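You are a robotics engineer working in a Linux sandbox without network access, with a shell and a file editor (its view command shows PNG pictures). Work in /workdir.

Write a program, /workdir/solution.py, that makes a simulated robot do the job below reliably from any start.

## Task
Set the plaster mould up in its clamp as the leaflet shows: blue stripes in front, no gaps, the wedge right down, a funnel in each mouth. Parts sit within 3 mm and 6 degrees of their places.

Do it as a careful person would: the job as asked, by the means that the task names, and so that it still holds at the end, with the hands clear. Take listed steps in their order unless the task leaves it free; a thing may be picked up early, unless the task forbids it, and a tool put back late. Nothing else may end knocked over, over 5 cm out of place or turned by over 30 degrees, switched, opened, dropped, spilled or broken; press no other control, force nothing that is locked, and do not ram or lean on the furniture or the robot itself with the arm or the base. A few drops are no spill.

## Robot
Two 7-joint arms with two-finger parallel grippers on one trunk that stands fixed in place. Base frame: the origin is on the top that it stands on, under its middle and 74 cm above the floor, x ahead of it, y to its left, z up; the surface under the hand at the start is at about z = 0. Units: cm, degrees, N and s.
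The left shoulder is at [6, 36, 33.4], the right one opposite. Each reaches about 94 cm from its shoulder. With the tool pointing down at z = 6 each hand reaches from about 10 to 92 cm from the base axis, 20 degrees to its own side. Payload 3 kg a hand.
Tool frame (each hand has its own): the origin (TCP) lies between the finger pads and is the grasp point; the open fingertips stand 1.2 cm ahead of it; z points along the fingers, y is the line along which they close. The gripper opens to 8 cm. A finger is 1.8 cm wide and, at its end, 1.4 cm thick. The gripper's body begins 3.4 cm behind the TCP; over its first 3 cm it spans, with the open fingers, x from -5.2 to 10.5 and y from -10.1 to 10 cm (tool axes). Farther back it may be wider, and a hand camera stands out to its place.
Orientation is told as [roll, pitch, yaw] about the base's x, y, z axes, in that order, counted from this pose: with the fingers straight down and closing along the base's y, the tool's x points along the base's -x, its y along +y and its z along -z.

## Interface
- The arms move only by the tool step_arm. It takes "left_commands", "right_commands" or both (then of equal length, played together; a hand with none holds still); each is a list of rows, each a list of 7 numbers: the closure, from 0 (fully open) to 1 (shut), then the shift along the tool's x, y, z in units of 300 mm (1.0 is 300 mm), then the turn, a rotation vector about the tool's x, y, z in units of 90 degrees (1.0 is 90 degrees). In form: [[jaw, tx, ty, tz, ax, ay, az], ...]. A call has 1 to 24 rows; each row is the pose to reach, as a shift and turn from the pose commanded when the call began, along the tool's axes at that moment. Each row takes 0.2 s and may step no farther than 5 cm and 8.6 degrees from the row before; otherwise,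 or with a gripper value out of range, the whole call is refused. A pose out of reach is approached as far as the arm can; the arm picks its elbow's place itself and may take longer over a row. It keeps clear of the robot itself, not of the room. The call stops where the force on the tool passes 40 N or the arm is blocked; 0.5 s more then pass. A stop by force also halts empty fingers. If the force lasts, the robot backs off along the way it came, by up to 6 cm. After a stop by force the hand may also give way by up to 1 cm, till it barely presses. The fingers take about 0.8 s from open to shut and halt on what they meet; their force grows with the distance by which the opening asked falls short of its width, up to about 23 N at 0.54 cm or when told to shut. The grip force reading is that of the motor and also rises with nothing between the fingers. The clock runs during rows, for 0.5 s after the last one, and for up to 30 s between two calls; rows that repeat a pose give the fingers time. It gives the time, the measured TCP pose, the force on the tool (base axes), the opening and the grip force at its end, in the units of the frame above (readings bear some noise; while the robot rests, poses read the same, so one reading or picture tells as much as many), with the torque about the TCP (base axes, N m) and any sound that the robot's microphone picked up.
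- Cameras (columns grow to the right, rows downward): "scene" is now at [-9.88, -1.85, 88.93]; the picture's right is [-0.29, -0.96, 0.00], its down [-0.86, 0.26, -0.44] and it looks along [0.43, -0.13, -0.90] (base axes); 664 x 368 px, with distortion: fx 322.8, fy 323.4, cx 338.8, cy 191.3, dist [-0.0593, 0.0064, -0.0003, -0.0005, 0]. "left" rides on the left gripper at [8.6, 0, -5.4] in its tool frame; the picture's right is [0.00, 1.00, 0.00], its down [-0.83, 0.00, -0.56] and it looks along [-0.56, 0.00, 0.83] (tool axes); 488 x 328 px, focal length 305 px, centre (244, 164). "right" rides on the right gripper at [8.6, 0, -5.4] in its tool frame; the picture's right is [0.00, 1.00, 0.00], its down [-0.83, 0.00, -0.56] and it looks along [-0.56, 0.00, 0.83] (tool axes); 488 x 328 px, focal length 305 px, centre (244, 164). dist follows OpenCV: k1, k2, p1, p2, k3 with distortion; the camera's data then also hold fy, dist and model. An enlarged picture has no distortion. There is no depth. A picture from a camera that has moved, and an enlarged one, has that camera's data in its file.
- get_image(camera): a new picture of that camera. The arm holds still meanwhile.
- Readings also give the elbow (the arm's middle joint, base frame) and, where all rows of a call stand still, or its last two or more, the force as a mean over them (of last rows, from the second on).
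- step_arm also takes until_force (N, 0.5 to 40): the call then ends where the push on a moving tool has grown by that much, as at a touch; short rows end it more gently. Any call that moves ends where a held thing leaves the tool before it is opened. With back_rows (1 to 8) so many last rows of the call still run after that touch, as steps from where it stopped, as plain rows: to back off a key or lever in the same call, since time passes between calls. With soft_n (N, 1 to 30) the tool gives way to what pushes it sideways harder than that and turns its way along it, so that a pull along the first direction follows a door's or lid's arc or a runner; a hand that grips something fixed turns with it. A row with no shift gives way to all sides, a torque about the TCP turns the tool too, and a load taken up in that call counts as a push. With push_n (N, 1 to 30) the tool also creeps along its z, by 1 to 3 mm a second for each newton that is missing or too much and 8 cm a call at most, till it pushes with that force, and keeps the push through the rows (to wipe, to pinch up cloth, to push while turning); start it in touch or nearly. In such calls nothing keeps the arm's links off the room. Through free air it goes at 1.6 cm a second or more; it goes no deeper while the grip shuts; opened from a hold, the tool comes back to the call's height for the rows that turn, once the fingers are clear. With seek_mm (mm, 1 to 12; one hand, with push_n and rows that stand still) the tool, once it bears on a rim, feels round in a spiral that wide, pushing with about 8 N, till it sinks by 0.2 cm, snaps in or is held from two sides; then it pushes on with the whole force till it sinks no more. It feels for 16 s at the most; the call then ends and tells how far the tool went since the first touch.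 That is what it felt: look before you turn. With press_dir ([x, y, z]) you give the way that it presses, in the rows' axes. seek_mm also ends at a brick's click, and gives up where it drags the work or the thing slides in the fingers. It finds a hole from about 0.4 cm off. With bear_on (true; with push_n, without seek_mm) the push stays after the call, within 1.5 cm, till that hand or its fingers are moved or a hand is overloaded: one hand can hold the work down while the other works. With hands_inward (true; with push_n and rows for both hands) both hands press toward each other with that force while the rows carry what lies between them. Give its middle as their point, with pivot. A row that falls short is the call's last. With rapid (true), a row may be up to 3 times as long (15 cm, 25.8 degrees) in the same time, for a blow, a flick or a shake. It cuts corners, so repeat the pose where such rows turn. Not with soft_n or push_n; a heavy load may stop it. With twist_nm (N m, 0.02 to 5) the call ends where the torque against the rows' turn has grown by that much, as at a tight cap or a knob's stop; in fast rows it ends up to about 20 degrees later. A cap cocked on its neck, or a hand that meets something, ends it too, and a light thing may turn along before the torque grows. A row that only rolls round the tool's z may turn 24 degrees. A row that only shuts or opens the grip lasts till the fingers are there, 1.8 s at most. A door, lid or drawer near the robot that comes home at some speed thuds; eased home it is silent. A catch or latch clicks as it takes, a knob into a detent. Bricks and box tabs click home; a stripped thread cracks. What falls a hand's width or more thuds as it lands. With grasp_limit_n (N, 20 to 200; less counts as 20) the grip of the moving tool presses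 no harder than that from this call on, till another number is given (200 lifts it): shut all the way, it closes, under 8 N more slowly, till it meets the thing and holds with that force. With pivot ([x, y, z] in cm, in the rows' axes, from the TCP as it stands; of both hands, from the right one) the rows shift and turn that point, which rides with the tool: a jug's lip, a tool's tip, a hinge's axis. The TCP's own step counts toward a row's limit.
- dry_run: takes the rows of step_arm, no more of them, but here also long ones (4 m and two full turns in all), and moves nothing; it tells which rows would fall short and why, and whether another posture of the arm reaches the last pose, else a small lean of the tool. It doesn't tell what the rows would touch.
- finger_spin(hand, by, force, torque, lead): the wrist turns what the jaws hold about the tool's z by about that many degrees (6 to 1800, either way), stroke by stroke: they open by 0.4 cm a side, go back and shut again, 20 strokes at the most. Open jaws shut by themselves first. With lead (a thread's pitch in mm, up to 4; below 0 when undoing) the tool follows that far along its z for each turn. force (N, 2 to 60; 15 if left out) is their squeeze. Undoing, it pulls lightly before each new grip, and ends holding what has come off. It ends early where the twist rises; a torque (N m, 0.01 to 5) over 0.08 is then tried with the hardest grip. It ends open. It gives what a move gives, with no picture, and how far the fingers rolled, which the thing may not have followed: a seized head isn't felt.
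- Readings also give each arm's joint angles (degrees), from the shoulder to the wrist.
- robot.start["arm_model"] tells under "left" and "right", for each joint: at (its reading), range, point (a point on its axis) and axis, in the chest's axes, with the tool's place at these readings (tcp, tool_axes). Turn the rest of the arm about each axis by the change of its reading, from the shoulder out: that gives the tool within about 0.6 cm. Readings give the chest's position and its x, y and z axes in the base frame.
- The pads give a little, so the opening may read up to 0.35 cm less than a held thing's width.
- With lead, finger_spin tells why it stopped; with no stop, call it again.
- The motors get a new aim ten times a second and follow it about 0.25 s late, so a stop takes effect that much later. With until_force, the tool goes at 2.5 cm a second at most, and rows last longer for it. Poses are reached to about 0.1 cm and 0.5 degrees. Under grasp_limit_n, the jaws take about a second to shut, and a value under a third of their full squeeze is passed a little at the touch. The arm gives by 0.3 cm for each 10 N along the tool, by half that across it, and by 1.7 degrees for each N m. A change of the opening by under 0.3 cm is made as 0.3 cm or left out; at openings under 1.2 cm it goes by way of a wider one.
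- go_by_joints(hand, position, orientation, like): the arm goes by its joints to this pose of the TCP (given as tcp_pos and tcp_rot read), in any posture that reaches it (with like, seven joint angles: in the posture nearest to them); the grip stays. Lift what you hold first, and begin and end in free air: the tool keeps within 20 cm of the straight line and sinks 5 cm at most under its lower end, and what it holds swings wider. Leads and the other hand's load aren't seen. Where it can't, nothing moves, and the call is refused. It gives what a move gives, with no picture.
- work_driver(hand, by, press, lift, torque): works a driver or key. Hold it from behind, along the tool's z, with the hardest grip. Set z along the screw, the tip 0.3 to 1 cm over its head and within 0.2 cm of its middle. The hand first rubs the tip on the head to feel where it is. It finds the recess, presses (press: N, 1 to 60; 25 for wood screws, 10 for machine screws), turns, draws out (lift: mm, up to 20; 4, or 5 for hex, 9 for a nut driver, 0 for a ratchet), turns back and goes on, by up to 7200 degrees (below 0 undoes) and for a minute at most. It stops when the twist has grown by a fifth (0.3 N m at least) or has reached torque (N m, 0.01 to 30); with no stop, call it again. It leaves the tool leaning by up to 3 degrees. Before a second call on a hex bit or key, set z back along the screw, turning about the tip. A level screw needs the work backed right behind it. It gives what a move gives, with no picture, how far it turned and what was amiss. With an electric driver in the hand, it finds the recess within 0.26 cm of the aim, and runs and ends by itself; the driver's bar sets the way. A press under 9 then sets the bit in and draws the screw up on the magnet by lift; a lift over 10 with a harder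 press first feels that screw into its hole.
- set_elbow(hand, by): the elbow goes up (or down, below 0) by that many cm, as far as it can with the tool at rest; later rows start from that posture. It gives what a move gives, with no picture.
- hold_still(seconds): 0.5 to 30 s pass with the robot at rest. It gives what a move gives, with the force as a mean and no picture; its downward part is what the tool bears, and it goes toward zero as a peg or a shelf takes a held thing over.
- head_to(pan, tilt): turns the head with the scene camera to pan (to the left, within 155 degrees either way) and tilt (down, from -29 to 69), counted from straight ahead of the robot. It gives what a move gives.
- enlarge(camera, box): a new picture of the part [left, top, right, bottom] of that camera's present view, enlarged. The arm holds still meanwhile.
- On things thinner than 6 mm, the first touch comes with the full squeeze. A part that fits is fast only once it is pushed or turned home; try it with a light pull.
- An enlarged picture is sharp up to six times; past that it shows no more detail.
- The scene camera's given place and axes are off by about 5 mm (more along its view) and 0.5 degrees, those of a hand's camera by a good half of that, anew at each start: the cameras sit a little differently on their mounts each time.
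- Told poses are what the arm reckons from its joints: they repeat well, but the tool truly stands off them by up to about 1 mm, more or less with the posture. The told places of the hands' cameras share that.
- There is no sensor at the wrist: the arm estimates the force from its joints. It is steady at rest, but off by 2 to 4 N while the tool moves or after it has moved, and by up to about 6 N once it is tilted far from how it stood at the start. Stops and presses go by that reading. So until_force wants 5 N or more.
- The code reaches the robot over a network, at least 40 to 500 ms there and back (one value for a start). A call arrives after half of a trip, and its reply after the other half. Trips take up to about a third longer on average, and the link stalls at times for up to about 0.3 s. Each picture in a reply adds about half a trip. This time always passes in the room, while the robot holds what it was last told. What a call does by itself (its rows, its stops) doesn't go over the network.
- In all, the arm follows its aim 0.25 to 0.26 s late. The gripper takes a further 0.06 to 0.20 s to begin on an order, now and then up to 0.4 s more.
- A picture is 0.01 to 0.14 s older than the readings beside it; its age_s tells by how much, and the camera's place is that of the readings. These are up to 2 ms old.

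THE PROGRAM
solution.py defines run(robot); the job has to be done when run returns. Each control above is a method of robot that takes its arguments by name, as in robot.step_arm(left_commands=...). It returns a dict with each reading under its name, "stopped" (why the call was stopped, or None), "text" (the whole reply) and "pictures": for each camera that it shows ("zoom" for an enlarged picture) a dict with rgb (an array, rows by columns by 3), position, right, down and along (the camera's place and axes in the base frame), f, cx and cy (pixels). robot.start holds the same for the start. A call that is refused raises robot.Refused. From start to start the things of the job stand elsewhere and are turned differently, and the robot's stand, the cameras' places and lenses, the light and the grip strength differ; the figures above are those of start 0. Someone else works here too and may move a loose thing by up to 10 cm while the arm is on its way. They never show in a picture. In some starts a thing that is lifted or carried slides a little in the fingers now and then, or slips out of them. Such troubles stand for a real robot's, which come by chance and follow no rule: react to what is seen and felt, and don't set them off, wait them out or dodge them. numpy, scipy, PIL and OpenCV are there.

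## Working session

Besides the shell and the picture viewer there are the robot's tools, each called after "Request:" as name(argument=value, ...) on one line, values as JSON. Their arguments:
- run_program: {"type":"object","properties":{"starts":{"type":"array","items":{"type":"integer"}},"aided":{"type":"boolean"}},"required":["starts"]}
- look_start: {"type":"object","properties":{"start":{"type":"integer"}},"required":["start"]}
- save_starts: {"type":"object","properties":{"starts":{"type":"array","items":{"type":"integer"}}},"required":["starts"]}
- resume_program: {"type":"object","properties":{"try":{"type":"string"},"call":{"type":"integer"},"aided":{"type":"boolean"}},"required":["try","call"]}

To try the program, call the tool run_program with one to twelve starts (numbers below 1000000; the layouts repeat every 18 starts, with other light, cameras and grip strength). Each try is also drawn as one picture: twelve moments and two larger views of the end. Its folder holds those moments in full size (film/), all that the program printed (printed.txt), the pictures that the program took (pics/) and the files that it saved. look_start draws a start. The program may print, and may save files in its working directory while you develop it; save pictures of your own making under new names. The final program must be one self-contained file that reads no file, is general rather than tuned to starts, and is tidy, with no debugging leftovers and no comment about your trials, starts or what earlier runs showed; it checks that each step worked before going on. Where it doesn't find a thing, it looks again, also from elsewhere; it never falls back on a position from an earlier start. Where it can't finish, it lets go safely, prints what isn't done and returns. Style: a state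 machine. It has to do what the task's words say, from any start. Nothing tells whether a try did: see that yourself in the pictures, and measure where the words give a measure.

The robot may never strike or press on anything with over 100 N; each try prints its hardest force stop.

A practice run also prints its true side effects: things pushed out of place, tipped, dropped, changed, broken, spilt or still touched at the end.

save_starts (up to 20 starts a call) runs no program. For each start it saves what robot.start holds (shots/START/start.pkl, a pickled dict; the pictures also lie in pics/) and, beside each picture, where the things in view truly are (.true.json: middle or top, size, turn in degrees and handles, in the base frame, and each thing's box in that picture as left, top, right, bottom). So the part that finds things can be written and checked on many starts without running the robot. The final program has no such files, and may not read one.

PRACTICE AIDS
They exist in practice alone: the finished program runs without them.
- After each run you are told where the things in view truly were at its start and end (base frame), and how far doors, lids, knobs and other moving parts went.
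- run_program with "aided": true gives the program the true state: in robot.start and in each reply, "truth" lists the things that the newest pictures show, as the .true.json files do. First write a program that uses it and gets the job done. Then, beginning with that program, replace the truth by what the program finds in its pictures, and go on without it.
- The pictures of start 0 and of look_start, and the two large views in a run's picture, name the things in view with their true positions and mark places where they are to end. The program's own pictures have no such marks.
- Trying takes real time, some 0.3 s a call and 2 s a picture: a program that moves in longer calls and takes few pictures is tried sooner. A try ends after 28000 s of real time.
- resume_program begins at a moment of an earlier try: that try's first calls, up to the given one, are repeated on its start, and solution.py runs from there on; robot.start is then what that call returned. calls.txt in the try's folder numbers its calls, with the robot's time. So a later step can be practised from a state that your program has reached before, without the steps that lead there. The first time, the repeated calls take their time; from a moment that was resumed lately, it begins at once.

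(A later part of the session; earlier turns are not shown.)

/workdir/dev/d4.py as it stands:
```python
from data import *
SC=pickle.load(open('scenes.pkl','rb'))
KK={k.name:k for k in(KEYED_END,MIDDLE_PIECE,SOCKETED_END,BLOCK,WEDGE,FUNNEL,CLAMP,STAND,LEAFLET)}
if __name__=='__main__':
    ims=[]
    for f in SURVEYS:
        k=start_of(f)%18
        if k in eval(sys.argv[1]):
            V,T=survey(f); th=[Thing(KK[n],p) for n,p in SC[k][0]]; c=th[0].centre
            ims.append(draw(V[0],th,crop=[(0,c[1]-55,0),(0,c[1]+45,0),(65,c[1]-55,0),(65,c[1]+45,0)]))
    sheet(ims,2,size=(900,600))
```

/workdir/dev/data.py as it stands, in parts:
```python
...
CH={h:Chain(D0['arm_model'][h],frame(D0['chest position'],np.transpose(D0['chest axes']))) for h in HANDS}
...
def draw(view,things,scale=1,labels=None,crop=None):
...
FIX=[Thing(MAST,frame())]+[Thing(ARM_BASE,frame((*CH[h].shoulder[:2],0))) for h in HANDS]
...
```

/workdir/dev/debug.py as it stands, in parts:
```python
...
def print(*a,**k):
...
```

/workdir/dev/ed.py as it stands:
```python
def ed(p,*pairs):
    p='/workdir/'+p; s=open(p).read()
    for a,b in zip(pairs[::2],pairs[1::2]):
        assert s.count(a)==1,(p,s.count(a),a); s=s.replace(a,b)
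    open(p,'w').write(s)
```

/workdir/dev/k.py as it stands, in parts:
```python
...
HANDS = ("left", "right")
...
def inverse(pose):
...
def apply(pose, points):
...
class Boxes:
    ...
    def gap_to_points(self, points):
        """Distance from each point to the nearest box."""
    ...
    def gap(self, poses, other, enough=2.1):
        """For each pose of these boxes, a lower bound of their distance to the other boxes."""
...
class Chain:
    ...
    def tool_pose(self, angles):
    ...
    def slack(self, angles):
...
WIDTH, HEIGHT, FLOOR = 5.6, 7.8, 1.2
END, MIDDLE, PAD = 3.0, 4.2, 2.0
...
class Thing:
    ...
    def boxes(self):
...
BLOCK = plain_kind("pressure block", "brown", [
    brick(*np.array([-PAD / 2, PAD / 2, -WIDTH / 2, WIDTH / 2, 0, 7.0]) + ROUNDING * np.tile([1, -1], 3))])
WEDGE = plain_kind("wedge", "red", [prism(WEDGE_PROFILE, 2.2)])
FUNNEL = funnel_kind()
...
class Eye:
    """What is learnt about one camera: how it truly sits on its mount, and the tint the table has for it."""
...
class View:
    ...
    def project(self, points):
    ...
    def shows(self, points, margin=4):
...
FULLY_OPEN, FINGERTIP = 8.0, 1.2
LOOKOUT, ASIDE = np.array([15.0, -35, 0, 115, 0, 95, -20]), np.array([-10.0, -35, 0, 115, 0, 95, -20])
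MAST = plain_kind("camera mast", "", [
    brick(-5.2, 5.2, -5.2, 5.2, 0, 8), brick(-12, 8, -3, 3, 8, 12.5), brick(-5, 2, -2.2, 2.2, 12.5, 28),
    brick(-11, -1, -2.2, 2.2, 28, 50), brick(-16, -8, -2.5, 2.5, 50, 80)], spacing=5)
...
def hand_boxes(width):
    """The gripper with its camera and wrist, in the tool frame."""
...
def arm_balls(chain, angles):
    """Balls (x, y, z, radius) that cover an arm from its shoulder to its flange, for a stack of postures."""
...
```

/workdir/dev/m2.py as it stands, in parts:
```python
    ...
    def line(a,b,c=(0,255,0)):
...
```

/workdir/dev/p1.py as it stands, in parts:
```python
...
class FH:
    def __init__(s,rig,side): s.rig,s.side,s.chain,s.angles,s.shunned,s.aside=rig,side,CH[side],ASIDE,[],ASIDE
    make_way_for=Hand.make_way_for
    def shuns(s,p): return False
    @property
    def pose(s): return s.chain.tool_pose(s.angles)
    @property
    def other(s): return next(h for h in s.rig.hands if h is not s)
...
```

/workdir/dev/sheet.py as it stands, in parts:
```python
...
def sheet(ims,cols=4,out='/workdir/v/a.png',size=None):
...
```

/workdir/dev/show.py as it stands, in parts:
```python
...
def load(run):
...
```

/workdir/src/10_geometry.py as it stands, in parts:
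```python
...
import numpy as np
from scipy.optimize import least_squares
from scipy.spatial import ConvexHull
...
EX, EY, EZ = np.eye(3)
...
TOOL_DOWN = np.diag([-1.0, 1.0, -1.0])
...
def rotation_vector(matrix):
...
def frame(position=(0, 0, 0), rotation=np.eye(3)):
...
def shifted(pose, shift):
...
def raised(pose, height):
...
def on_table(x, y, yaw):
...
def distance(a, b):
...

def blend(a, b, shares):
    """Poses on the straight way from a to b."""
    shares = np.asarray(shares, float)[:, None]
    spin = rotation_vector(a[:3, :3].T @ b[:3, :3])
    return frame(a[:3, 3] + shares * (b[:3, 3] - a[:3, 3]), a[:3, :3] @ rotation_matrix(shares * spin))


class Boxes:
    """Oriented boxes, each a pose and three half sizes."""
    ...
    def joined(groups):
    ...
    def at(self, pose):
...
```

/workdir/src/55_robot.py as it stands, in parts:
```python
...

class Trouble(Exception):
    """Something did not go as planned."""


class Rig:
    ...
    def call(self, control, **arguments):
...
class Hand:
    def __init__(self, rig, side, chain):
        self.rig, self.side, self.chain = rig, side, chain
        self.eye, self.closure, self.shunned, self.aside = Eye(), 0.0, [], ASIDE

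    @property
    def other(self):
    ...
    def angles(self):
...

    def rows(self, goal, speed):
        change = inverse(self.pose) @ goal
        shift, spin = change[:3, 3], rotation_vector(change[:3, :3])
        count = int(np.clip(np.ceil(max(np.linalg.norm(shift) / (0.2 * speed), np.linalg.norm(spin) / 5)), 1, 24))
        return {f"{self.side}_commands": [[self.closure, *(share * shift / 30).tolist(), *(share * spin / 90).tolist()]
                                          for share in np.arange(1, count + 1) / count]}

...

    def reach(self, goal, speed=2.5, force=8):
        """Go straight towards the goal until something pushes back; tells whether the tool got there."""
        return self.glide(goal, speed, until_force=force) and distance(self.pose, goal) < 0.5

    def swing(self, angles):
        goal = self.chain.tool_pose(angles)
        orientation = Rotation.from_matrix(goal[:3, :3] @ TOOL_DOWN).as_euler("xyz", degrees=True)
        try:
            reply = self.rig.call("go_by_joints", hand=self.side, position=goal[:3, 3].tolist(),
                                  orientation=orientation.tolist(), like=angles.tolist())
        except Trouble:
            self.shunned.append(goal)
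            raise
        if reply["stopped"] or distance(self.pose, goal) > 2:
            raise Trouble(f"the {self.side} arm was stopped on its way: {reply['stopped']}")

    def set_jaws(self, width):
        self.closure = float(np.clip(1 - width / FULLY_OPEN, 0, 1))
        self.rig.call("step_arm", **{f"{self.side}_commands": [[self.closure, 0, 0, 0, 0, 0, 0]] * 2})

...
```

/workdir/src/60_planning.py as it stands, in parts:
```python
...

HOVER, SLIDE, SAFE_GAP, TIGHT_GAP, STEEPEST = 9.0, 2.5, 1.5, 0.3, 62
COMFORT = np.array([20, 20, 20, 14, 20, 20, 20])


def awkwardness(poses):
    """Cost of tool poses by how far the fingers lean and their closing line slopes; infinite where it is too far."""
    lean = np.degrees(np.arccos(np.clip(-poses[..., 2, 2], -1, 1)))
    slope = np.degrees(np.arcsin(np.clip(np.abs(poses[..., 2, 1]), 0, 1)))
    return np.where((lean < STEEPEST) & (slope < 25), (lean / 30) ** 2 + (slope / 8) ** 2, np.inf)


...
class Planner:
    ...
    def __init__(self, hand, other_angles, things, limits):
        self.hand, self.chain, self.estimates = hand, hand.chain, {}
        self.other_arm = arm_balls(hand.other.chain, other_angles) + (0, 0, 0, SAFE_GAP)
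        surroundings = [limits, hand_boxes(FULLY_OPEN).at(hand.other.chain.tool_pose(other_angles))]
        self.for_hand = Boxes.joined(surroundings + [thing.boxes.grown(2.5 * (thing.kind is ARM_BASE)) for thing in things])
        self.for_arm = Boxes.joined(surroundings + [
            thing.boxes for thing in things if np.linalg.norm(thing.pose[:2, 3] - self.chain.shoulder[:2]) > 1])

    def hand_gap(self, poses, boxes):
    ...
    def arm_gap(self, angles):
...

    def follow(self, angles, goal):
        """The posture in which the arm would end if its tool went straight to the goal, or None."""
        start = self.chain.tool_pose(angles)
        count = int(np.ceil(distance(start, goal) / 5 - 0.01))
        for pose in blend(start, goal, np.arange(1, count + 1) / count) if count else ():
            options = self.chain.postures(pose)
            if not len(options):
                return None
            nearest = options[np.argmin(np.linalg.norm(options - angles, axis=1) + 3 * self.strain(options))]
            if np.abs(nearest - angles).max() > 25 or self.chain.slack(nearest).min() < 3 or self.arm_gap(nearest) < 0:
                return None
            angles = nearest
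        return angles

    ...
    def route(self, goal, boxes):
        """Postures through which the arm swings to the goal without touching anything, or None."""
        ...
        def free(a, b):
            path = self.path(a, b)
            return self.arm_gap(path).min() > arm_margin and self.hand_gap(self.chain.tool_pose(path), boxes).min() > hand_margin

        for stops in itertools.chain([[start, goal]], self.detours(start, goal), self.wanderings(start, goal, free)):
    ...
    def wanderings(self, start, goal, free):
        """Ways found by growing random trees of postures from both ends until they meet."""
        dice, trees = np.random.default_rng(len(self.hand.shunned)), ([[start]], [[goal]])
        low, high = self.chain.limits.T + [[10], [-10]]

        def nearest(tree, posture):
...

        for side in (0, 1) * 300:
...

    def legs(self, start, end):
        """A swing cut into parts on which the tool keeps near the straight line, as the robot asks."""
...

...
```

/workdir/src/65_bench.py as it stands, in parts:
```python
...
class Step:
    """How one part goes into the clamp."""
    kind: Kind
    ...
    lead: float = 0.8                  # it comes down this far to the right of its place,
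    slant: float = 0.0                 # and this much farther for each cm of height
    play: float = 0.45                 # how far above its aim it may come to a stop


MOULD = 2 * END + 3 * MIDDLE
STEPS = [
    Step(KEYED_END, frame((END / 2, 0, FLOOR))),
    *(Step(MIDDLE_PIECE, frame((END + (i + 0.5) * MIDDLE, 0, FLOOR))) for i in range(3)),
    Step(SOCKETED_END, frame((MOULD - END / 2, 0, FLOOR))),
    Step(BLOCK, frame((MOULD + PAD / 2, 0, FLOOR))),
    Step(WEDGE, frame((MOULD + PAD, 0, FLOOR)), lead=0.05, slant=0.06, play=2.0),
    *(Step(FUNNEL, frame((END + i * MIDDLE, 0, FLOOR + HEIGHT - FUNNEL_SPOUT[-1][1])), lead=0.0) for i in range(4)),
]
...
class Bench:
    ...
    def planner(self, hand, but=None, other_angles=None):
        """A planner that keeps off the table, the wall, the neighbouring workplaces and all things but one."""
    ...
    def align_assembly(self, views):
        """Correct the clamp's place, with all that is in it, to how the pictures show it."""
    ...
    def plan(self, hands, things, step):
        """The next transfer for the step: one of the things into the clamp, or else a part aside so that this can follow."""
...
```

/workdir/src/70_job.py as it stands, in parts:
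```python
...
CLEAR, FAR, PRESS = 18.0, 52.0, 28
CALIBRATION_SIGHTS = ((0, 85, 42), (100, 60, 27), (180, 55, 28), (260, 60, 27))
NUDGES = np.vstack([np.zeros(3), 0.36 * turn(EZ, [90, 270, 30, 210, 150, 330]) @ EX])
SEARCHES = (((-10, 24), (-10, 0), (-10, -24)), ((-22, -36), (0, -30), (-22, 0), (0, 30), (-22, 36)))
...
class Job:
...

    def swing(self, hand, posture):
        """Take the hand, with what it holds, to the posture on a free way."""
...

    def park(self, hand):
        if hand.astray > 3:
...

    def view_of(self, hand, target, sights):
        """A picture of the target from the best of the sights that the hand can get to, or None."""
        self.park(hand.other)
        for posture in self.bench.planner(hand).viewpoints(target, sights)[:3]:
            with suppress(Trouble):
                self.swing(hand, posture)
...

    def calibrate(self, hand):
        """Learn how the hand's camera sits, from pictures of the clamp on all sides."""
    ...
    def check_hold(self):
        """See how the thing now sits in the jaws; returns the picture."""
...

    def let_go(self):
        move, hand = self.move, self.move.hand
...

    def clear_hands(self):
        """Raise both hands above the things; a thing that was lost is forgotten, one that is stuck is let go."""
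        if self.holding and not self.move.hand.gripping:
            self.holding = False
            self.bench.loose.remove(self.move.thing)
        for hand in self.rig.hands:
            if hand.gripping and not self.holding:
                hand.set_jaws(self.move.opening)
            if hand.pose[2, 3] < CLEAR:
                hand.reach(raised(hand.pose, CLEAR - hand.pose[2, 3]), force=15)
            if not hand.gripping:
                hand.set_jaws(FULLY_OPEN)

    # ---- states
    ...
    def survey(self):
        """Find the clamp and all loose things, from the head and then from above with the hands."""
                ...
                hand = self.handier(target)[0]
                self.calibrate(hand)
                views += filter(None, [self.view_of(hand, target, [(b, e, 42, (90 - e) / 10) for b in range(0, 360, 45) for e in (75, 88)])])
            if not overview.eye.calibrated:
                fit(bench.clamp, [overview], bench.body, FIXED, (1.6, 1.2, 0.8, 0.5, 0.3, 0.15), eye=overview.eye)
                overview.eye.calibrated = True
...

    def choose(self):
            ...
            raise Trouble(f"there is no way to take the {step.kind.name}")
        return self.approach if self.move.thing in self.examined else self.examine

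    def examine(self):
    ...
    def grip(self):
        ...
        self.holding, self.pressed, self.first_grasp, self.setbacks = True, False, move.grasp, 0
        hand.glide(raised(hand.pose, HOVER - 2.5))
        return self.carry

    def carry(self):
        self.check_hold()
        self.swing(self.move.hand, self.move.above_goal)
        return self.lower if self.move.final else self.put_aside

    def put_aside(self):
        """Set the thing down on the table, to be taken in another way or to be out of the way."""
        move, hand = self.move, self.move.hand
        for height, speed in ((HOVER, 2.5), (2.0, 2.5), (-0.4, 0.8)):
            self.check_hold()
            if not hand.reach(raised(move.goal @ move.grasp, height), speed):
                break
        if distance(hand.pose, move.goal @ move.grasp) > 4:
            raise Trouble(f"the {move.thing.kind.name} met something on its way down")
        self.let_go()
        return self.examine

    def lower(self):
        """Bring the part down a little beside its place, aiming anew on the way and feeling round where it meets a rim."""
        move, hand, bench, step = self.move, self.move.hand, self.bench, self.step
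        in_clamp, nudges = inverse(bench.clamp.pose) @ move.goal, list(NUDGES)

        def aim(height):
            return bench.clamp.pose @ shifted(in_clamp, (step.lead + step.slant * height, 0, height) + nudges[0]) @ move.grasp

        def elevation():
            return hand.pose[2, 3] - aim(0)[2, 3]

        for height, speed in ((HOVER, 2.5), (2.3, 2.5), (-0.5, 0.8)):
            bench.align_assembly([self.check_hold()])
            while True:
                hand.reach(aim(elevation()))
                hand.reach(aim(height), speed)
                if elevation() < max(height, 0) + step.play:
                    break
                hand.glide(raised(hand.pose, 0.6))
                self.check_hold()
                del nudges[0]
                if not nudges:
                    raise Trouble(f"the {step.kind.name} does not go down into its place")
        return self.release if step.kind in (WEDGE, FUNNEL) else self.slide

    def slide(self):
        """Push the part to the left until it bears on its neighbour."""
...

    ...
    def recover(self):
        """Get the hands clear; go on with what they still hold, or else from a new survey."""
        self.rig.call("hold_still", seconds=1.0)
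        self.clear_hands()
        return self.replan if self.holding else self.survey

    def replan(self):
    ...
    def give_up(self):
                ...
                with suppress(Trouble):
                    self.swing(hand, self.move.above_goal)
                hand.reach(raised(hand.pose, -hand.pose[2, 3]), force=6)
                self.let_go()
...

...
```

```bash
cd /workdir; grep -v 'look F' runs/021_start28/log.txt | grep -B12 -m2 'REFUSED' | cut -c1-330 | tail -24; echo; grep -h REFUSED runs/021_start4/log.txt | cut -c1-330
```

```text
  #271 t422 go_b l 2.0  p[30.87, 22.72, 13.8] r[-0.2, -30.0, -2.8] F[-1.2, -0.3, 0.0] w8.01  q[-11, -20, 37, 168, -138, 0, -197] 
  #272 t424 step l [0 0 0]  p[30.9, 22.71, 13.78] r[-0.1, -30.0, -3.0] F[-0.4, 0.6, -1.5] w5.01   
  #273 t425 step l [-0.02  0.01  0.01] {'until_force': 8} p[30.9, 22.71, 13.78] r[-0.1, -30.0, -3.0] F[-0.5, 0.6, -1.5] w5.01   
  #276 t430 step l [4.56 0.04 7.75] {'until_force': 8} p[30.94, 22.75, 4.81] r[-0.7, -30.0, -2.7] F[-2.0, -0.1, -2.3] w5.01   
  #279 t432 step l [ 0.11 -0.01 -0.02] {'until_force': 8} p[30.81, 22.76, 4.81] r[-0.1, -30.0, -2.5] F[-1.6, -0.2, -2.3] w5.01   
   socket[-16.87  -3.11   2.84][90.  -0.2 -2.8]  ERR[-0.08  0.04  0.09] dyaw0.0 socket tilt90
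== grip #279
  #280 t433 step l [0 0 0]  p[30.8, 22.77, 4.82] r[-0.1, -30.0, -2.5] F[-0.6, -0.9, -0.3] w3.0   
  #281 t435 step l [-1.25 -0.   -2.17] {'until_force': 15} p[30.79, 22.77, 7.24] r[-0.1, -30.0, -2.5] F[-2.0, 1.0, -1.6] w3.0   
  #282 t437 step l [-3.25 -0.01 -5.63]  p[30.77, 22.71, 13.83] r[-0.1, -30.0, -2.5] F[-1.7, 1.1, -3.0] w3.0   
== carry #282
   hold d [-0.01  0.04  0.  ] [-0. -0.  0.]  ERR[-0.03  0.08  0.1 ] dyaw0.4 socket tilt90
  REFUSED 285 go_by_joints was refused: it found no way there; nothing moved {'hand': 'left', 'position': [50.4, 33.1, 17.7], 'orientation': [-18.8, 29.4, -145.0], 'like': [-17.2, -0.9, 29.0, 147.2, -54.7, 42.6, -83.7]} [[-13.1, -20.8, 40.4, 168.0, -140.2, -0.9, -193.4], [-8.8, -34.9, -0.8, 114.9, -0.3, 95.1, -19.7]]
!! Trouble: go_by_joints was refused: it found no way there; nothing moved.
== recover #285
  #287 t442 step l [-2.1  -0.01 -3.64] {'until_force': 15} p[30.78, 22.72, 18.0] r[-0.1, -30.0, -2.5] F[-1.1, 0.8, -2.1] w3.0   
  #288 t443 step r [0 0 0]  p[41.02, -42.19, 58.98] r[-1.5, -4.7, 10.2] F[-1.6, -0.1, 1.4] w8.01   
== replan #288
  0s step4 left socket[-16.93  -3.16  11.86][90.  -0.1 -2.4] final=False cost5.0 grasp[0.04 1.9  5.71] z[ 0.   -0.87 -0.5 ] x[ 0.   -0.5   0.87]
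== carry #288
   hold d [-0.01  0.    0.01] [-0. -0.  0.]  ERR[-0.11  0.08  0.08] dyaw0.4 socket tilt90
  REFUSED 291 go_by_joints was refused: it found no way there; nothing moved {'hand': 'left', 'position': [53.3, 31.9, 22.4], 'orientation': [-10.1, 34.4, -142.4], 'like': [-17.9, -6.2, 28.9, 146.4, -54.9, 36.7, -83.4]} [[-14.6, -31.4, 40.3, 166.5, -140.5, -12.8, -192.9], [-8.8, -34.9, -0.8, 114.9, -0.3, 95.1, -19.7]]

  REFUSED 363 go_by_joints was refused: it found no way there; nothing moved {'hand': 'left', 'position': [29.1, -29.5, 14.1], 'orientation': [-0.0, -13.8, 179.7], 'like': [62.2, 41.2, 7.1, 86.4, 9.5, 58.4, -118.0]} [[67.0, 26.5, 4.2, 115.6, 16.3, 29.1, -59.4], [-63.3, -34.9, -1.7, 114.9, -1.2, 95.1, -19.0]]
  REFUSED 365 go_by_joints was refused: it found no way there; nothing moved {'hand': 'left', 'position': [28.2, -32.4, 14.1], 'orientation': [0.0, -13.8, 149.7], 'like': [46.6, 56.5, 36.7, 68.5, -21.7, 73.7, -130.0]} [[49.1, -15.2, 0.8, 115.2, 0.2, 79.8, -59.7], [-63.3, -34.9, -1.7, 114.9, -1.2, 95.1, -19.0]]
  REFUSED 369 go_by_joints was refused: it found no way there; nothing moved {'hand': 'left', 'position': [23.0, -29.7, 14.2], 'orientation': [0.3, -29.2, 137.9], 'like': [47.6, 61.8, 42.1, 61.7, -18.8, 90.9, -139.0]} [[53.3, 42.4, 14.9, 79.2, 2.6, 65.4, -116.4], [-63.3, -34.9, -1.7, 114.9, -1.2, 95.1, -19.0]]
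  REFUSED 400 go_by_joints was refused: it found no way there; nothing moved {'hand': 'left', 'position': [23.0, -29.7, 14.2], 'orientation': [0.5, -24.3, 152.8], 'like': [39.8, 56.8, 46.3, 75.9, -19.5, 76.6, -124.0]} [[17.0, 10.6, 21.0, 95.7, -9.6, 85.6, -71.9], [-63.5, -35.0, -1.7, 115.0, -1.0, 95.0, -18.9]]
  REFUSED 430 go_by_joints was refused: it found no way there; nothing moved {'hand': 'left', 'position': [23.0, -29.7, 14.2], 'orientation': [-0.3, 29.2, -42.1], 'like': [47.6, 61.8, 42.1, 61.6, -18.8, 90.9, 41.0]} [[18.3, 13.4, 21.8, 88.4, -9.9, 92.9, 10.7], [-63.4, -34.9, -1.7, 114.9, -1.1, 95.1, -18.9]]
  REFUSED 460 go_by_joints was refused: it found no way there; nothing moved {'hand': 'left', 'position': [23.0, -29.7, 14.2], 'orientation': [-0.5, 29.3, -27.2], 'like': [46.5, 55.6, 36.2, 70.9, -7.8, 80.8, 50.0]} [[16.0, 10.4, 20.7, 92.8, -4.7, 88.2, 15.7], [-63.3, -35.0, -1.7, 115.0, -1.3, 95.0, -18.9]]
  REFUSED 597 go_by_joints was refused: it found no way there; nothing moved {'hand': 'right', 'position': [35.1, -56.4, 27.3], 'orientation': [22.4, 35.0, -3.2], 'like': [4.7, -3.6, -40.4, 130.0, 0.4, 93.5, -24.5]} [[-9.1, -34.8, -0.5, 114.8, -0.4, 95.3, -19.6], [81.9, 33.1, -90.7, 163.2, 42.4, 92.0, -40.4]]
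  REFUSED 605 go_by_joints was refused: it found no way there; nothing moved {'hand': 'right', 'position': [32.3, -35.8, 17.2], 'orientation': [2.5, 55.5, -51.0], 'like': [51.0, -5.6, -71.2, 152.6, 24.5, 78.7, 18.5]} [[-9.1, -34.8, -0.5, 114.8, -0.4, 95.3, -19.6], [110.8, 13.7, -132.0, 146.3, 22.8, 101.9, -17.8]]
  REFUSED 610 go_by_joints was refused: it found no way there; nothing moved {'hand': 'right', 'position': [31.6, -36.9, 16.4], 'orientation': [-3.0, 53.9, -54.5], 'like': [55.6, -5.4, -76.2, 152.8, 21.0, 77.6, 20.6]} [[-9.1, -34.8, -0.6, 114.8, -0.4, 95.3, -19.7], [110.8, 13.6, -131.9, 146.3, 22.8, 101.9, -17.7]]
  REFUSED 615 go_by_joints was refused: it found no way there; nothing moved {'hand': 'right', 'position': [31.6, -36.9, 16.4], 'orientation': [-3.1, 53.9, -54.5], 'like': [55.6, -5.4, -76.2, 152.8, 21.0, 77.6, 20.6]} [[-9.1, -34.8, -0.5, 114.8, -0.4, 95.3, -19.7], [110.8, 13.6, -131.9, 146.3, 22.8, 101.9, -17.7]]
  REFUSED 620 go_by_joints was refused: it found no way there; nothing moved {'hand': 'right', 'position': [31.6, -36.9, 16.4], 'orientation': [-3.1, 53.9, -54.5], 'like': [55.6, -5.4, -76.2, 152.8, 21.0, 77.6, 20.6]} [[-9.1, -34.8, -0.5, 114.8, -0.4, 95.3, -19.7], [110.8, 13.6, -131.9, 146.3, 22.8, 101.9, -17.7]]
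```

```bash
cd /workdir; for r in 7 12 21; do grep -v 'look F' runs/021_start$r/log.txt | tail -22 | grep -v '#' | cut -c1-100 | head -14; done; python3 - <<'E'
import cv2,glob,numpy as np
ims=[]
for r in (7,12,21):
    im=cv2.imread(f'/workdir/runs/021_start{r}/film.png'); ims.append(im[620:980,0:640])
cv2.imwrite('/workdir/v/a.png',np.vstack([cv2.resize(i[60:300,100:560],None,fx=2,fy=2) for i in ims]))
E
```

```text
!! Trouble: there is no way to take the pressure block.
   leafle[ 7.29 17.99 -0.78][0.3 0.2 0. ]
   funnel[26.06 -8.88  0.19][   0.2    0.  -177.3]
   wedge[34.34 -8.56  0.46][-0.  -0.   2.8]
   funnel[-8.69 -9.77  0.86][ -0.    0.  117.2]
   pressu[33.82 28.14  0.91][ 90.  -90.  157.9]
   funnel[21.4  -8.84  0.86][ -0.    0.  106.5]
   funnel[26.   -8.75  0.86][ -0.    0.  115.2]
   funnel[30.62 -8.67  0.86][-0.   0.  73.6]
!! Trouble: there is no way to take the pressure block.
   leafle[10.94 17.45 -1.1 ][ 0.3  0.1 -0.9]
   funnel[ 12.37 -11.99  -0.02][  0.   -0.  179.4]
   socket[  5.62 -25.82  -0.15][   0.    -0.1 -148.2]
   funnel[  7.59 -11.92   0.72][ -0.    0.  103.9]
   funnel[ 12.24 -12.1    0.72][-0.   0.  97.3]
   funnel[ 16.85 -12.01   0.72][ -0.    0.  108.4]
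   wedge[ 28.51 -11.08   1.37][ -0.   82.9 -48.4]
   funnel[  2.92 -11.68   0.72][ -0.    0.  127.1]
!! Trouble: no middle mould piece is to be seen.
   leafle[ 6.63 15.41 -0.7 ][-0.1  0.4  2.4]
   funnel[ 12.39 -11.88  -0.02][  -0.3    0.  -179.9]
   socket[-9.03  1.46 -0.02][  0.   -0.3 150.1]
   funnel[ -4.9  -16.17   0.83][-0.  0. 96.]
   middle[17.33 -7.24  2.03][-110.3  -90.   108.9]
   pressu[ 7.12 10.21 -0.11][-0.   0.  85.6]
   funnel[  7.75 -11.94   0.83][ -0.    0.  100.3]
   wedge[ 20.42 -11.88   0.43][-0.  -0.  -1.6]
   funnel[ 12.14 -12.05   0.83][ -0.    0.  102.3]
   funnel[ 16.55 -11.51   0.83][-0.   0.  96.6]
!! Trouble: there is no way to take the middle mould piece.
```

```bash
cd /workdir/dev; python3 - <<'E'
from show import *
ims=[]
for r,c in ((7,(70.2,-34.4,1)),(12,(46.3,-23.1,4.2)),(21,(32.9,-12.7,3.2))):
    V=load(f'021_start{r}'); c=np.array(c); vs=[v for n,v in sorted(V.items())[-14:] if v.shows(c,30)]
    print(r,[v.n for v in vs])
    for v in (vs+[V[max(V)]]*3)[:3]:
        im=draw(v,[],2); u=(v.project(c)*2).astype(int).clip((200,150),(776,506)); ims.append(im[u[1]-150:u[1]+150,u[0]-200:u[0]+200])
sheet(ims,3)
E
```

```text
7 []
12 [525, 528, 534, 567, 570, 576]
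21 [225, 228, 253, 256, 281, 284, 309, 312, 337, 340]
```

View /workdir/v/a.png

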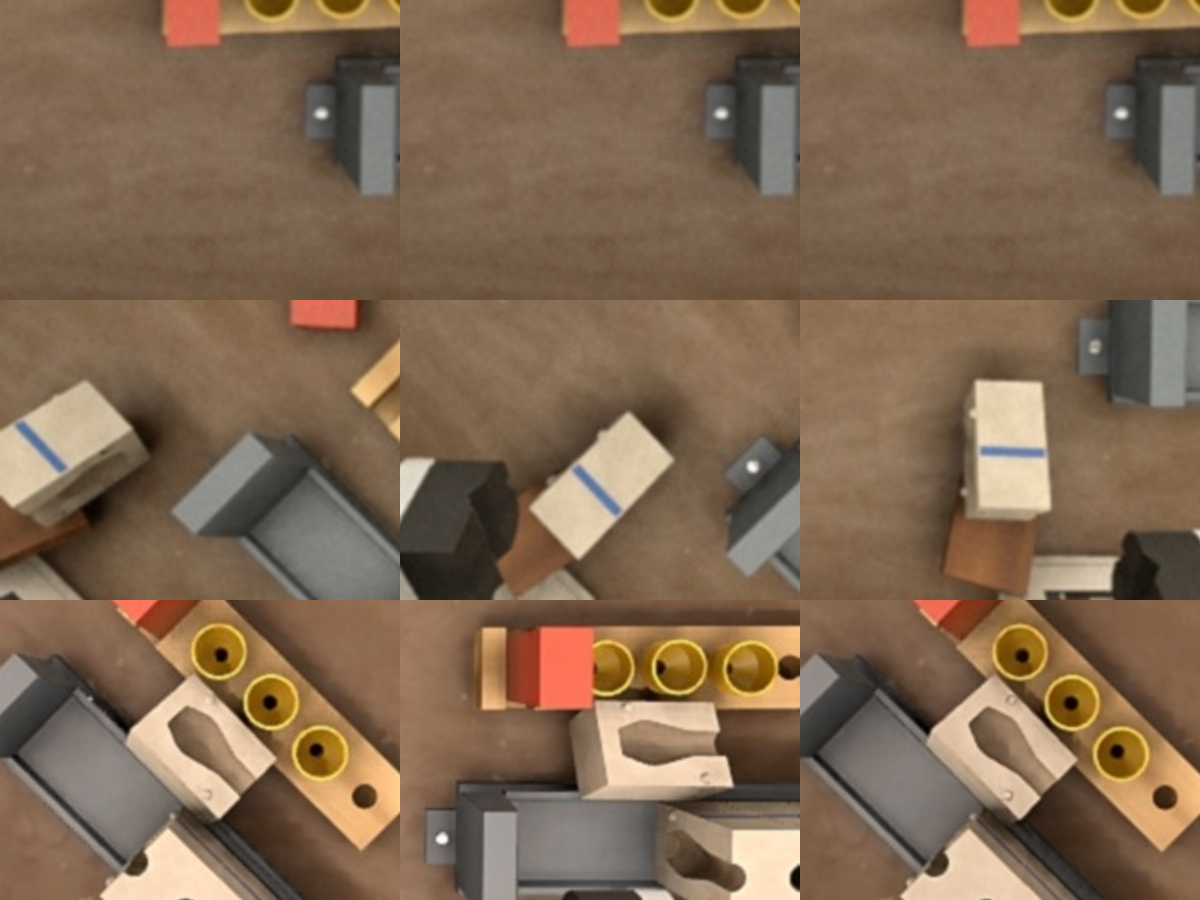

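```bash
cd /workdir/dev; cat > g1.py <<'E'
from p1 import *
import re
def gaps(side,a,b,o):
    ch=CH[side]; oc=CH['left' if side=='right' else 'right']; path=a+np.linspace(0,1,25)[:,None]*(b-a)
    B=arm_balls(ch,path); T=ch.tool_pose(path); O=arm_balls(oc,o); hb=hand_boxes(8)
    d=lambda X,Y:(np.linalg.norm(X[...,:,None,:3]-Y[...,None,:,:3],axis=-1)-X[...,:,None,3]-Y[...,None,:,3]).min()
    arm_other=d(B,O); hand_other=(hb.gap_to_points(apply(inverse(T),O[:,:3]))-O[:,3]).min()
    own_hand=min((hb.gap_to_points(apply(inverse(t),bb[:7,:3]))-bb[:7,3]).min() for t,bb in zip(T,B))
    own_fore=min((hb.gap_to_points(apply(inverse(t),bb[7:11,:3]))-bb[7:11,3]).min() for t,bb in zip(T,B))
    own_wrist=d(B[:,11:],B[:,:4])
    mast=min((MAST.boxes.gap_to_points(B[...,:3])-B[...,3]).min(),MAST.boxes.gap(inverse(T),hb,30).min())
    base=min(min(FIX[i].boxes.gap(inverse(T),hb,30).min(),(FIX[i].boxes.gap_to_points(B[:,7:,:3])-B[:,7:,3]).min()) for i in (1,2))
    p=T[:,:3,3]; line=np.linspace(p[0],p[-1],25)
    return np.array([arm_other,hand_other,own_hand,own_fore,own_wrist,mast,base,-np.linalg.norm(p-line,axis=1).max(),p[:,2].min()-line[:,2].min(),ch.slack(path).min()])
ok=[];bad=[]
for f in sorted(glob.glob('/workdir/runs/02[0-9]_*/log.txt')):
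    q={}; 
    for l in open(f):
        if 'REFUSED' in l and 'like' in l:
            d=eval(l[l.index('{'):l.index('}')+1]); A=np.array(eval(l[l.index('}')+1:])); i=HANDS.index(d['hand']); bad.append((f[18:-8],l.split()[1],gaps(d['hand'],A[i],np.array(d['like']),A[1-i])))
        m=re.search(r'go_b (.) .*q(\[.*\])',l)
        if m:
            s=m[1]; b=np.array(eval(m[2]),float); o='l' if s=='r' else 'r'
            if s in q and o in q and last==s+'g': ok.append(gaps('left' if s=='l' else 'right',q[s],b,q[o]))
            q[s]=b; last=s+'g'
        elif ' step ' in l and '[0 0 0]' not in l: last=''
print('arm_other hand_other own_hand own_fore own_wrist mast base dev sink slack')
ok=np.array(ok); print(len(ok)); print(np.percentile(ok,[0,.3,1,3],axis=0).round(1))
for b in bad: print(*b[:2],b[2].round(1))
E
python3 g1.py
```

```text
arm_other hand_other own_hand own_fore own_wrist mast base dev sink slack
699
[[  1.6   2.2   0.5  -3.8  -1.8   1.7   1.2 -11.9  -3.4   3. ]
 [  3.5   2.5   4.9  -3.6   0.7   2.1   2.8 -11.6  -2.8   3. ]
 [  4.5   3.3   5.7  -3.1   3.6   3.3   4.  -10.6  -1.9   5. ]
 [  5.3   4.4  11.2  -2.9   7.5   4.4   4.9  -8.7  -0.7   7. ]]
start16 455 [ 24.8  19.8   1.6   0.6   3.2  10.3   3.2 -10.   -0.3   3.1]
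start28 285 [37.6 37.3  7.2  0.8 -1.2 15.5  2.4 -7.5  0.   6. ]
start28 291 [37.9 36.7  5.1  1.1 -0.6 16.   4.6 -8.7  0.   7.5]
start28 297 [37.9 36.7  5.1  1.1 -0.6 16.   4.6 -8.7  0.   7.5]
start28 303 [37.9 36.6  5.1  1.1 -0.6 15.9  4.7 -8.7  0.   7.6]
start28 308 [32.5 34.5  5.1  1.4 -0.6 15.9  4.7 -5.7  0.   7.6]
start4 363 [ 5.   6.6 29.4 -1.1 29.7  9.7  8.3 -0.8 -0.1 57.8]
start4 365 [ 4.7  6.4 27.3 -2.9 29.9 15.   9.3 -4.7  0.  42.5]
start4 369 [ 3.   2.8 27.8 -2.1 40.6 14.1  3.5 -2.1  0.  37.2]
start4 400 [ 4.   3.8 26.9 -3.3 36.2 17.6  5.5 -5.5  0.  42.2]
start4 430 [ 3.   2.8 25.8 -1.5 38.3 14.8  3.6 -5.7  0.  37.2]
start4 460 [ 4.3  2.7 26.9 -2.1 37.1 15.6  3.5 -5.9  0.  43.4]
start4 597 [38.8 55.4  3.  -1.   4.9 17.   4.4 -6.3  0.  10.8]
start4 605 [47.6 60.4  8.   0.1 11.2 22.6 12.1 -2.6 -0.1 21.4]
start4 610 [48.  60.4  8.   0.1 10.9 23.  11.8 -2.4  0.  21.2]
start4 615 [48.  60.4  8.   0.1 10.9 23.  11.8 -2.4  0.  21.2]
start4 620 [48.  60.4  8.   0.1 10.9 23.  11.8 -2.4  0.  21.2]
```

```bash
cd /workdir/dev; python3 - <<'E'
from ed import ed
# ---- robot
s=open('/workdir/src/55_robot.py').read()
a=s.index('    def rows(self, goal, speed):'); b=s.index('    def reach(self, goal')
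s=s[:a]+'''    def send(self, poses, **options):
        """Take the tool through the poses, one a row; tells whether nothing stopped it."""
        changes = inverse(self.pose) @ poses
        rows = np.c_[np.full(len(poses), self.closure), changes[:, :3, 3] / 30, rotation_vector(changes[:, :3, :3]) / 90]
        return not self.rig.call("step_arm", **{f"{self.side}_commands": rows.tolist()}, **options)["stopped"]

    def glide(self, goal, speed=8.0, **options):
        """Go straight towards the goal at the speed (cm/s), or faster if it is far."""
        return self.send(way_between(self.pose, goal, max(ROW_TIME * speed, distance(self.pose, goal) / 23.9)), **options)

    def trace(self, poses):
        """Go along a way of poses, in parts short enough to keep to it well."""
        return all(self.send(part) for part in np.array_split(poses, len(poses) // 16 + 1))

'''+s[b:]
a=s.index('    def swing(self, angles):'); b=s.index('    def set_jaws(')
s=s[:a]+'''    def swing(self, angles):
        """Go by the joints to the posture; tells whether the robot took that on."""
        goal = self.chain.tool_pose(angles)
        orientation = Rotation.from_matrix(goal[:3, :3] @ TOOL_DOWN).as_euler("xyz", degrees=True)
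        try:
            reply = self.rig.call("go_by_joints", hand=self.side, position=goal[:3, 3].tolist(),
                                  orientation=orientation.tolist(), like=angles.tolist())
        except Trouble:
            self.refused.append((self.angles, angles))
            return False
        if reply["stopped"] or distance(self.pose, goal) > 2:
            raise Trouble(f"the {self.side} arm was stopped on its way: {reply['stopped']}")
        return True

'''+s[b:]
open('/workdir/src/55_robot.py','w').write(s)
ed('src/55_robot.py','''        self.eye, self.closure, self.shunned, self.aside = Eye(), 0.0, [], ASIDE
''','''        self.eye, self.closure, self.aside = Eye(), 0.0, ASIDE
        self.shunned, self.refused = [], []
''','''    def send(self''','''    def balks_at(self, path):
        """Whether a path of postures leads through the middle of a swing that the robot has refused."""
        return any(np.abs(path - (a + b) / 2).max(1).min() < 0.35 * np.abs(b - a).max() for a, b in self.refused)

    def send(self''','''class Trouble(Exception):''','''ROW_TIME = 0.2


class Trouble(Exception):''')
ed('src/10_geometry.py','''def blend(a, b, shares):
    """Poses on the straight way from a to b."""
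    shares = np.asarray(shares, float)[:, None]
    spin = rotation_vector(a[:3, :3].T @ b[:3, :3])
''','''def way_between(a, b, stride):
    """Poses on the straight way from a to b, no more than a stride and 6 degrees apart."""
    spin = rotation_vector(a[:3, :3].T @ b[:3, :3])
    count = int(max(distance(a, b) / stride, np.linalg.norm(spin) / 6)) + 1
    shares = np.arange(1, count + 1)[:, None] / count
''')
ed('src/60_planning.py','''HOVER, SLIDE, SAFE_GAP, TIGHT_GAP, STEEPEST = 9.0, 2.5, 1.5, 0.3, 62
COMFORT = np.array([20, 20, 20, 14, 20, 20, 20])
''','''HOVER, SLIDE, SAFE_GAP, TIGHT_GAP, STEEPEST = 9.0, 1.5, 1.5, 0.3, 62
CARRYING_HEIGHTS, COMFORT = (3.2, 5.3, 8, 11, 12.5, 15, 18), 20
''','(slope < 25)','(slope < 40)',
'''+ (0, 0, 0, SAFE_GAP)
''','''+ (0, 0, 0, 2 * SAFE_GAP)
        self.on_table = Boxes.joined(thing.boxes for thing in things)
''',
'''    def follow(self, angles, goal):
        """The posture in which the arm would end if its tool went straight to the goal, or None."""
        start = self.chain.tool_pose(angles)
        count = int(np.ceil(distance(start, goal) / 5 - 0.01))
        for pose in blend(start, goal, np.arange(1, count + 1) / count) if count else ():
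''','''    def follow(self, angles, *goals):
        """The posture in which the arm would end if its tool went straight to the goals in turn, or None."""
        starts = [self.chain.tool_pose(angles), *goals]
        for pose in (pose for start, goal in zip(starts, goals) for pose in way_between(start, goal, 5)):
''',
'''            return self.arm_gap(path).min() > arm_margin and self.hand_gap(self.chain.tool_pose(path), boxes).min() > hand_margin
''','''            return (not self.hand.balks_at(path) and self.arm_gap(path).min() > arm_margin
                    and self.hand_gap(self.chain.tool_pose(path), boxes).min() > hand_margin)
''',
'''np.random.default_rng(len(self.hand.shunned))''','''np.random.default_rng(len(self.hand.refused))''',
'''    def legs(self, start, end):''','''    def low_way(self, move, goal, boxes):
        """Poses that carry a thing to above the goal low over the table, and round other things if they can; or None."""
        start, shares = self.hand.pose, np.linspace(0, 1, 40)[:, None]
        turning = frame(rotation=self.chain.tool_pose(self.hand.angles + shares * (move.above_goal - self.hand.angles))[:, :3, :3])
        corners = apply(turning @ inverse(move.grasp), move.thing.kind.shape.corners)
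        bends = np.random.default_rng(0).normal(0, 1, (40, 2, 3)) * np.linspace(0, 14, 40)[:, None, None]
        lines = start[:3, 3] + shares * (goal - start)[:3, 3] + np.sin(np.pi * shares * (1, 2)) @ bends
        lines[..., 2] = -corners[..., 2].min(1)
        poses, heights = shifted(turning, lines), np.full(lines.shape[:2], np.inf)
        margin = min(SAFE_GAP, self.hand_gap(raised(np.array([start, goal]), HOVER), boxes).min() - 0.2)
        for height in CARRYING_HEIGHTS:
            blocked = np.isinf(heights)
            heights[blocked] = np.where(self.hand_gap(raised(poses[blocked], height), boxes) > margin, height, np.inf)
        heights = maximum_filter1d(heights, 3)
        room = self.on_table.gap_to_points(lines + corners.mean(1)) - move.thing.kind.shape.radius
        risks = (heights + 10 * np.clip(1 - room / 3, 0, 1)) * (0.3 + np.linalg.norm(np.gradient(lines, axis=1), axis=2))
        for i in np.argsort(risks.sum(1))[:min(6, np.isfinite(heights).all(1).sum())]:
            stops = shifted(poses[i], heights[i, :, None] * EZ)
            way = np.concatenate([way_between(a, b, 2.5) for a, b in zip([start, *stops], stops)])
            if self.hand_gap(stops, boxes).min() > margin and self.follow(self.hand.angles, *stops, goal) is not None:
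                return way
        return None

    def legs(self, start, end):''')
ed('src/10_geometry.py','from scipy.optimize','from scipy.ndimage import maximum_filter1d\nfrom scipy.optimize')
ed('src/65_bench.py','    slant: float = 0.0 ','    slant: float = 0.15','Step(BLOCK, frame((MOULD + PAD / 2, 0, FLOOR)))','Step(BLOCK, frame((MOULD + PAD / 2, 0, FLOOR)), slant=0.05)',
'lead=0.0) for i','lead=0.0, slant=0.0) for i')
s=open('/workdir/src/70_job.py').read()
a=s.index('    def swing(self, hand, posture):'); b=s.index('    def park(self, hand):')
s=s[:a]+'''    def load(self, hand):
        """What the hand holds, or None, and the boxes that both fill if it slides a little."""
        boxes = hand_boxes(hand.width)
        if not self.holding or hand is not self.move.hand:
            return None, boxes
        held, in_jaws = self.move.thing, inverse(self.move.grasp)
        return held, Boxes.joined([boxes, held.kind.boxes.at(in_jaws), held.kind.boxes.at(shifted(in_jaws, SLIDE * EZ))])

    def swing(self, hand, posture):
        """Take the hand, with what it holds, to the posture on a free way that the robot accepts."""
        held, boxes = self.load(hand)
        for _ in range(6):
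            stops = self.bench.planner(hand, held, hand.other.angles).route(posture, boxes)
            if stops is None:
                break
            if all(hand.swing(stop) for stop in stops if np.abs(hand.angles - stop).max() > 1):
                return
        hand.shunned.append(hand.chain.tool_pose(posture))
        if hand.pose[2, 3] < 40:
            hand.reach(raised(hand.pose, 4))
        raise Trouble(f"there is no free way for the {hand.side} arm")

'''+s[b:]
a=s.index('    def carry(self):'); b=s.index('    def slide(self):')
s=s[:a]+'''    def carry(self):
        """Carry the thing low and slowly to above its goal; only where that cannot be done is it swung high."""
        move, hand = self.move, self.move.hand
        self.check_hold()
        held, boxes = self.load(hand)
        way = self.bench.planner(hand, held, hand.other.angles).low_way(move, raised(self.aim(HOVER), -HOVER), boxes)
        if way is None or not hand.trace(way):
            self.check_hold()
            hand.reach(raised(hand.pose, max(0, HOVER - apply(held.pose, held.kind.shape.corners)[:, 2].min())), force=15)
            self.check_hold()
            self.swing(hand, move.above_goal)
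        return self.lower if move.final else self.put_aside

    def put_aside(self):
        """Set the thing down on the table, to be taken in another way or to be out of the way."""
        for height, speed in DESCENT:
            self.check_hold()
            if not self.move.hand.reach(self.aim(height), speed):
                break
        if distance(self.move.hand.pose, self.aim(0)) > 4:
            raise Trouble(f"the {self.move.thing.kind.name} met something on its way down")
        self.let_go()
        return self.examine

    def lower(self):
        """Bring the part down a little beside its place, aiming anew on the way and feeling round where it meets a rim."""
        move, hand, bench, step = self.move, self.move.hand, self.bench, self.step
        in_clamp, nudges = inverse(bench.clamp.pose) @ move.goal, list(NUDGES)

        def elevation():
            return hand.pose[2, 3] - self.aim(0)[2, 3]

        for height, speed in DESCENT:
            bench.align_assembly([self.check_hold()])
            while True:
                move.goal = bench.clamp.pose @ shifted(in_clamp, nudges[0])
                hand.reach(self.aim(elevation()))
                hand.reach(self.aim(height), speed)
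                if elevation() < max(height, 0) + step.play:
                    break
                hand.glide(raised(hand.pose, 0.6))
                self.check_hold()
                del nudges[0]
                if not nudges:
                    raise Trouble(f"the {step.kind.name} does not go down into its place")
        return self.release if step.kind in (WEDGE, FUNNEL) else self.slide

'''+s[b:]
open('/workdir/src/70_job.py','w').write(s)
ed('src/70_job.py','''    def let_go(self):''','''    def aim(self, height):
        """The tool's pose that holds the thing at a height above its goal; in the clamp that is a little to the right."""
        lead = self.step.lead + self.step.slant * height if self.move.final else 0
        return shifted(self.move.goal @ self.move.grasp, lead * self.bench.clamp.pose[:3, 0] + height * EZ)

    def let_go(self):''',
'NUDGES =','DESCENT = ((2.3, 2.5), (-0.5, 0.8))  # heights above the goal, and the speeds on the way to them\nNUDGES =',
'''        hand.glide(raised(hand.pose, HOVER - 2.5))
''','',
'''        """Raise both hands above the things; a thing that was lost is forgotten, one that is stuck is let go."""
        if self.holding and not self.move.hand.gripping:
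            self.holding = False
            self.bench.loose.remove(self.move.thing)
        for hand in self.rig.hands:
            if hand.gripping and not self.holding:
                hand.set_jaws(self.move.opening)
            if hand.pose[2, 3] < CLEAR:
                hand.reach(raised(hand.pose, CLEAR - hand.pose[2, 3]), force=15)
            if not hand.gripping:
                hand.set_jaws(FULLY_OPEN)
''','''        """Raise both hands above the things, and let go of what is stuck in them."""
        for hand in self.rig.hands:
            if hand.gripping:
                hand.set_jaws(self.move.opening)
            if hand.pose[2, 3] < CLEAR:
                hand.reach(raised(hand.pose, CLEAR - hand.pose[2, 3]), force=15)
            hand.set_jaws(FULLY_OPEN)
''',
'''        """Get the hands clear; go on with what they still hold, or else from a new survey."""
        self.rig.call("hold_still", seconds=1.0)
        self.clear_hands()
        return self.replan if self.holding else self.survey
''','''        """Go on with what the hand still holds, or else get the hands clear for a new survey."""
        self.rig.call("hold_still", seconds=1.0)
        if self.holding:
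            if self.move.hand.gripping:
                return self.replan
            self.holding = False
            self.bench.loose.remove(self.move.thing)
        self.clear_hands()
        return self.survey
''',
'''                    self.swing(hand, self.move.above_goal)
''','''                    self.carry()
''',
'''        return self.approach if self.move.thing in self.examined else self.examine
''','''        if not self.move.hand.eye.calibrated:
            self.calibrate(self.move.hand)
            return self.choose
        return self.approach if self.move.thing in self.examined else self.examine
''',
'''        self.calibrate(hand)
        self.park(hand.other)
        self.swing(hand, move.above_thing)
''','''        self.park(hand.other)
        self.swing(hand, move.above_thing)
''')
s=open('p1.py').read()
s=s.replace("    make_way_for=Hand.make_way_for","    make_way_for=Hand.make_way_for; balks_at=Hand.balks_at; refused=[]")
open('p1.py','w').write(s)
E
grep -n 'blend\|SLIDE' ../src/*.py | cut -c1-150; python3 build.py lib; cat > l1.py <<'E'
from p1 import *
def one(k):
    rig,B=bench(k); line=f'{k:2d} '; tt=0
    for st in STEPS:
        for n in range(4):
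            c=[t for t in B.loose if t.kind is st.kind]; ly=[t for t in c if t.pose[2,2]<.9]
            m=B.plan(rig.hands,ly or c,st)
            if not m: line+=f'{st.kind.name[:2]}--NONE '; t=c[0]; break
            t=m.thing; h=m.hand
            if m.width:
                P=B.planner(h,but=t); h.angles=P.follow(m.above_thing,raised(t.pose@m.grasp,2.5)); ij=inverse(m.grasp)
                boxes=Boxes.joined([hand_boxes(m.width),t.kind.boxes.at(ij),t.kind.boxes.at(shifted(ij,SLIDE*EZ))])
                goal=shifted(m.goal@m.grasp,(st.lead+st.slant*HOVER)*m.final*B.clamp.pose[:3,0]); t0=time.time()
                w=P.low_way(m,goal,boxes); tt=max(tt,time.time()-t0); h.angles=h.aside
                if w is None: line+=f'{t.kind.name[:2]}{h.side[0].upper()}{m.cost:.0f}:HIGH '
                else:
                    z=apply(w@ij,t.kind.shape.corners)[...,2].min(1); line+=f'{t.kind.name[:2]}{h.side[0].upper()}{m.cost:.0f}:{z.mean():.0f}/{z.max():.0f}/{len(w)} '
            if m.final: break
            t.pose=m.goal; line+='>'
        B.loose.remove(t if t.kind is st.kind else c[0]); B.done.append(st)
    return line+f'{tt:.1f}s'
if __name__=='__main__':
    from multiprocessing import Pool
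    with Pool(2) as p:
        for r in p.imap(one,eval(sys.argv[1]) if len(sys.argv)>1 else sorted(SC)): print(r,flush=True)
E
time python3 l1.py
```

```text
../src/60_planning.py:3:HOVER, SLIDE, SAFE_GAP, TIGHT_GAP, STEEPEST = 9.0, 1.5, 1.5, 0.3, 62
../src/60_planning.py:175:                (pick_cost, start), (place_cost, end) = (0, None) if held else self.above(picks[i]), self.above(place, HOVER
../src/70_job.py:45:        return held, Boxes.joined([boxes, held.kind.boxes.at(in_jaws), held.kind.boxes.at(shifted(in_jaws, SLIDE * EZ))])multiprocessing.pool.RemoteTraceback: 
"""
Traceback (most recent call last):
  File "/workdir/dev/l1.py", line 14, in one
    w=P.low_way(m,goal,boxes); tt=max(tt,time.time()-t0); h.angles=h.aside
  File "/workdir/dev/k.py", line 1283, in low_way
    start, shares = self.hand.pose, np.linspace(0, 1, 40)[:, None]
                    ^^^^^^^^^^^^^^
  File "/workdir/dev/p1.py", line 8, in pose
    def pose(s): return s.chain.tool_pose(s.angles)
                        ~~~~~~~~~~~~~~~~~^^^^^^^^^^
  File "/workdir/dev/k.py", line 185, in tool_pose
    return self.links(angles)[..., 6, :, :] @ self.tool
           ~~~~~~~~~~^^^^^^^^
  File "/workdir/dev/k.py", line 179, in links
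    out = [self.joint(0, angles[..., 0])]
                         ~~~~~~^^^^^^^^
TypeError: 'NoneType' object is not subscriptable
"""

The above exception was the direct cause of the following exception:

Traceback (most recent call last):
  File "/workdir/dev/l1.py", line 25, in <module>
    for r in p.imap(one,eval(sys.argv[1]) if len(sys.argv)>1 else sorted(SC)): print(r,flush=True)
             ~~~~~~^^^^^^^^^^^^^^^^^^^^^^^^^^^^^^^^^^^^^^^^^^^^^^^^^^^^^^^^^^
TypeError: 'NoneType' object is not subscriptable

real	0m4.706s
user	0m7.055s
sys	0m0.497s
```

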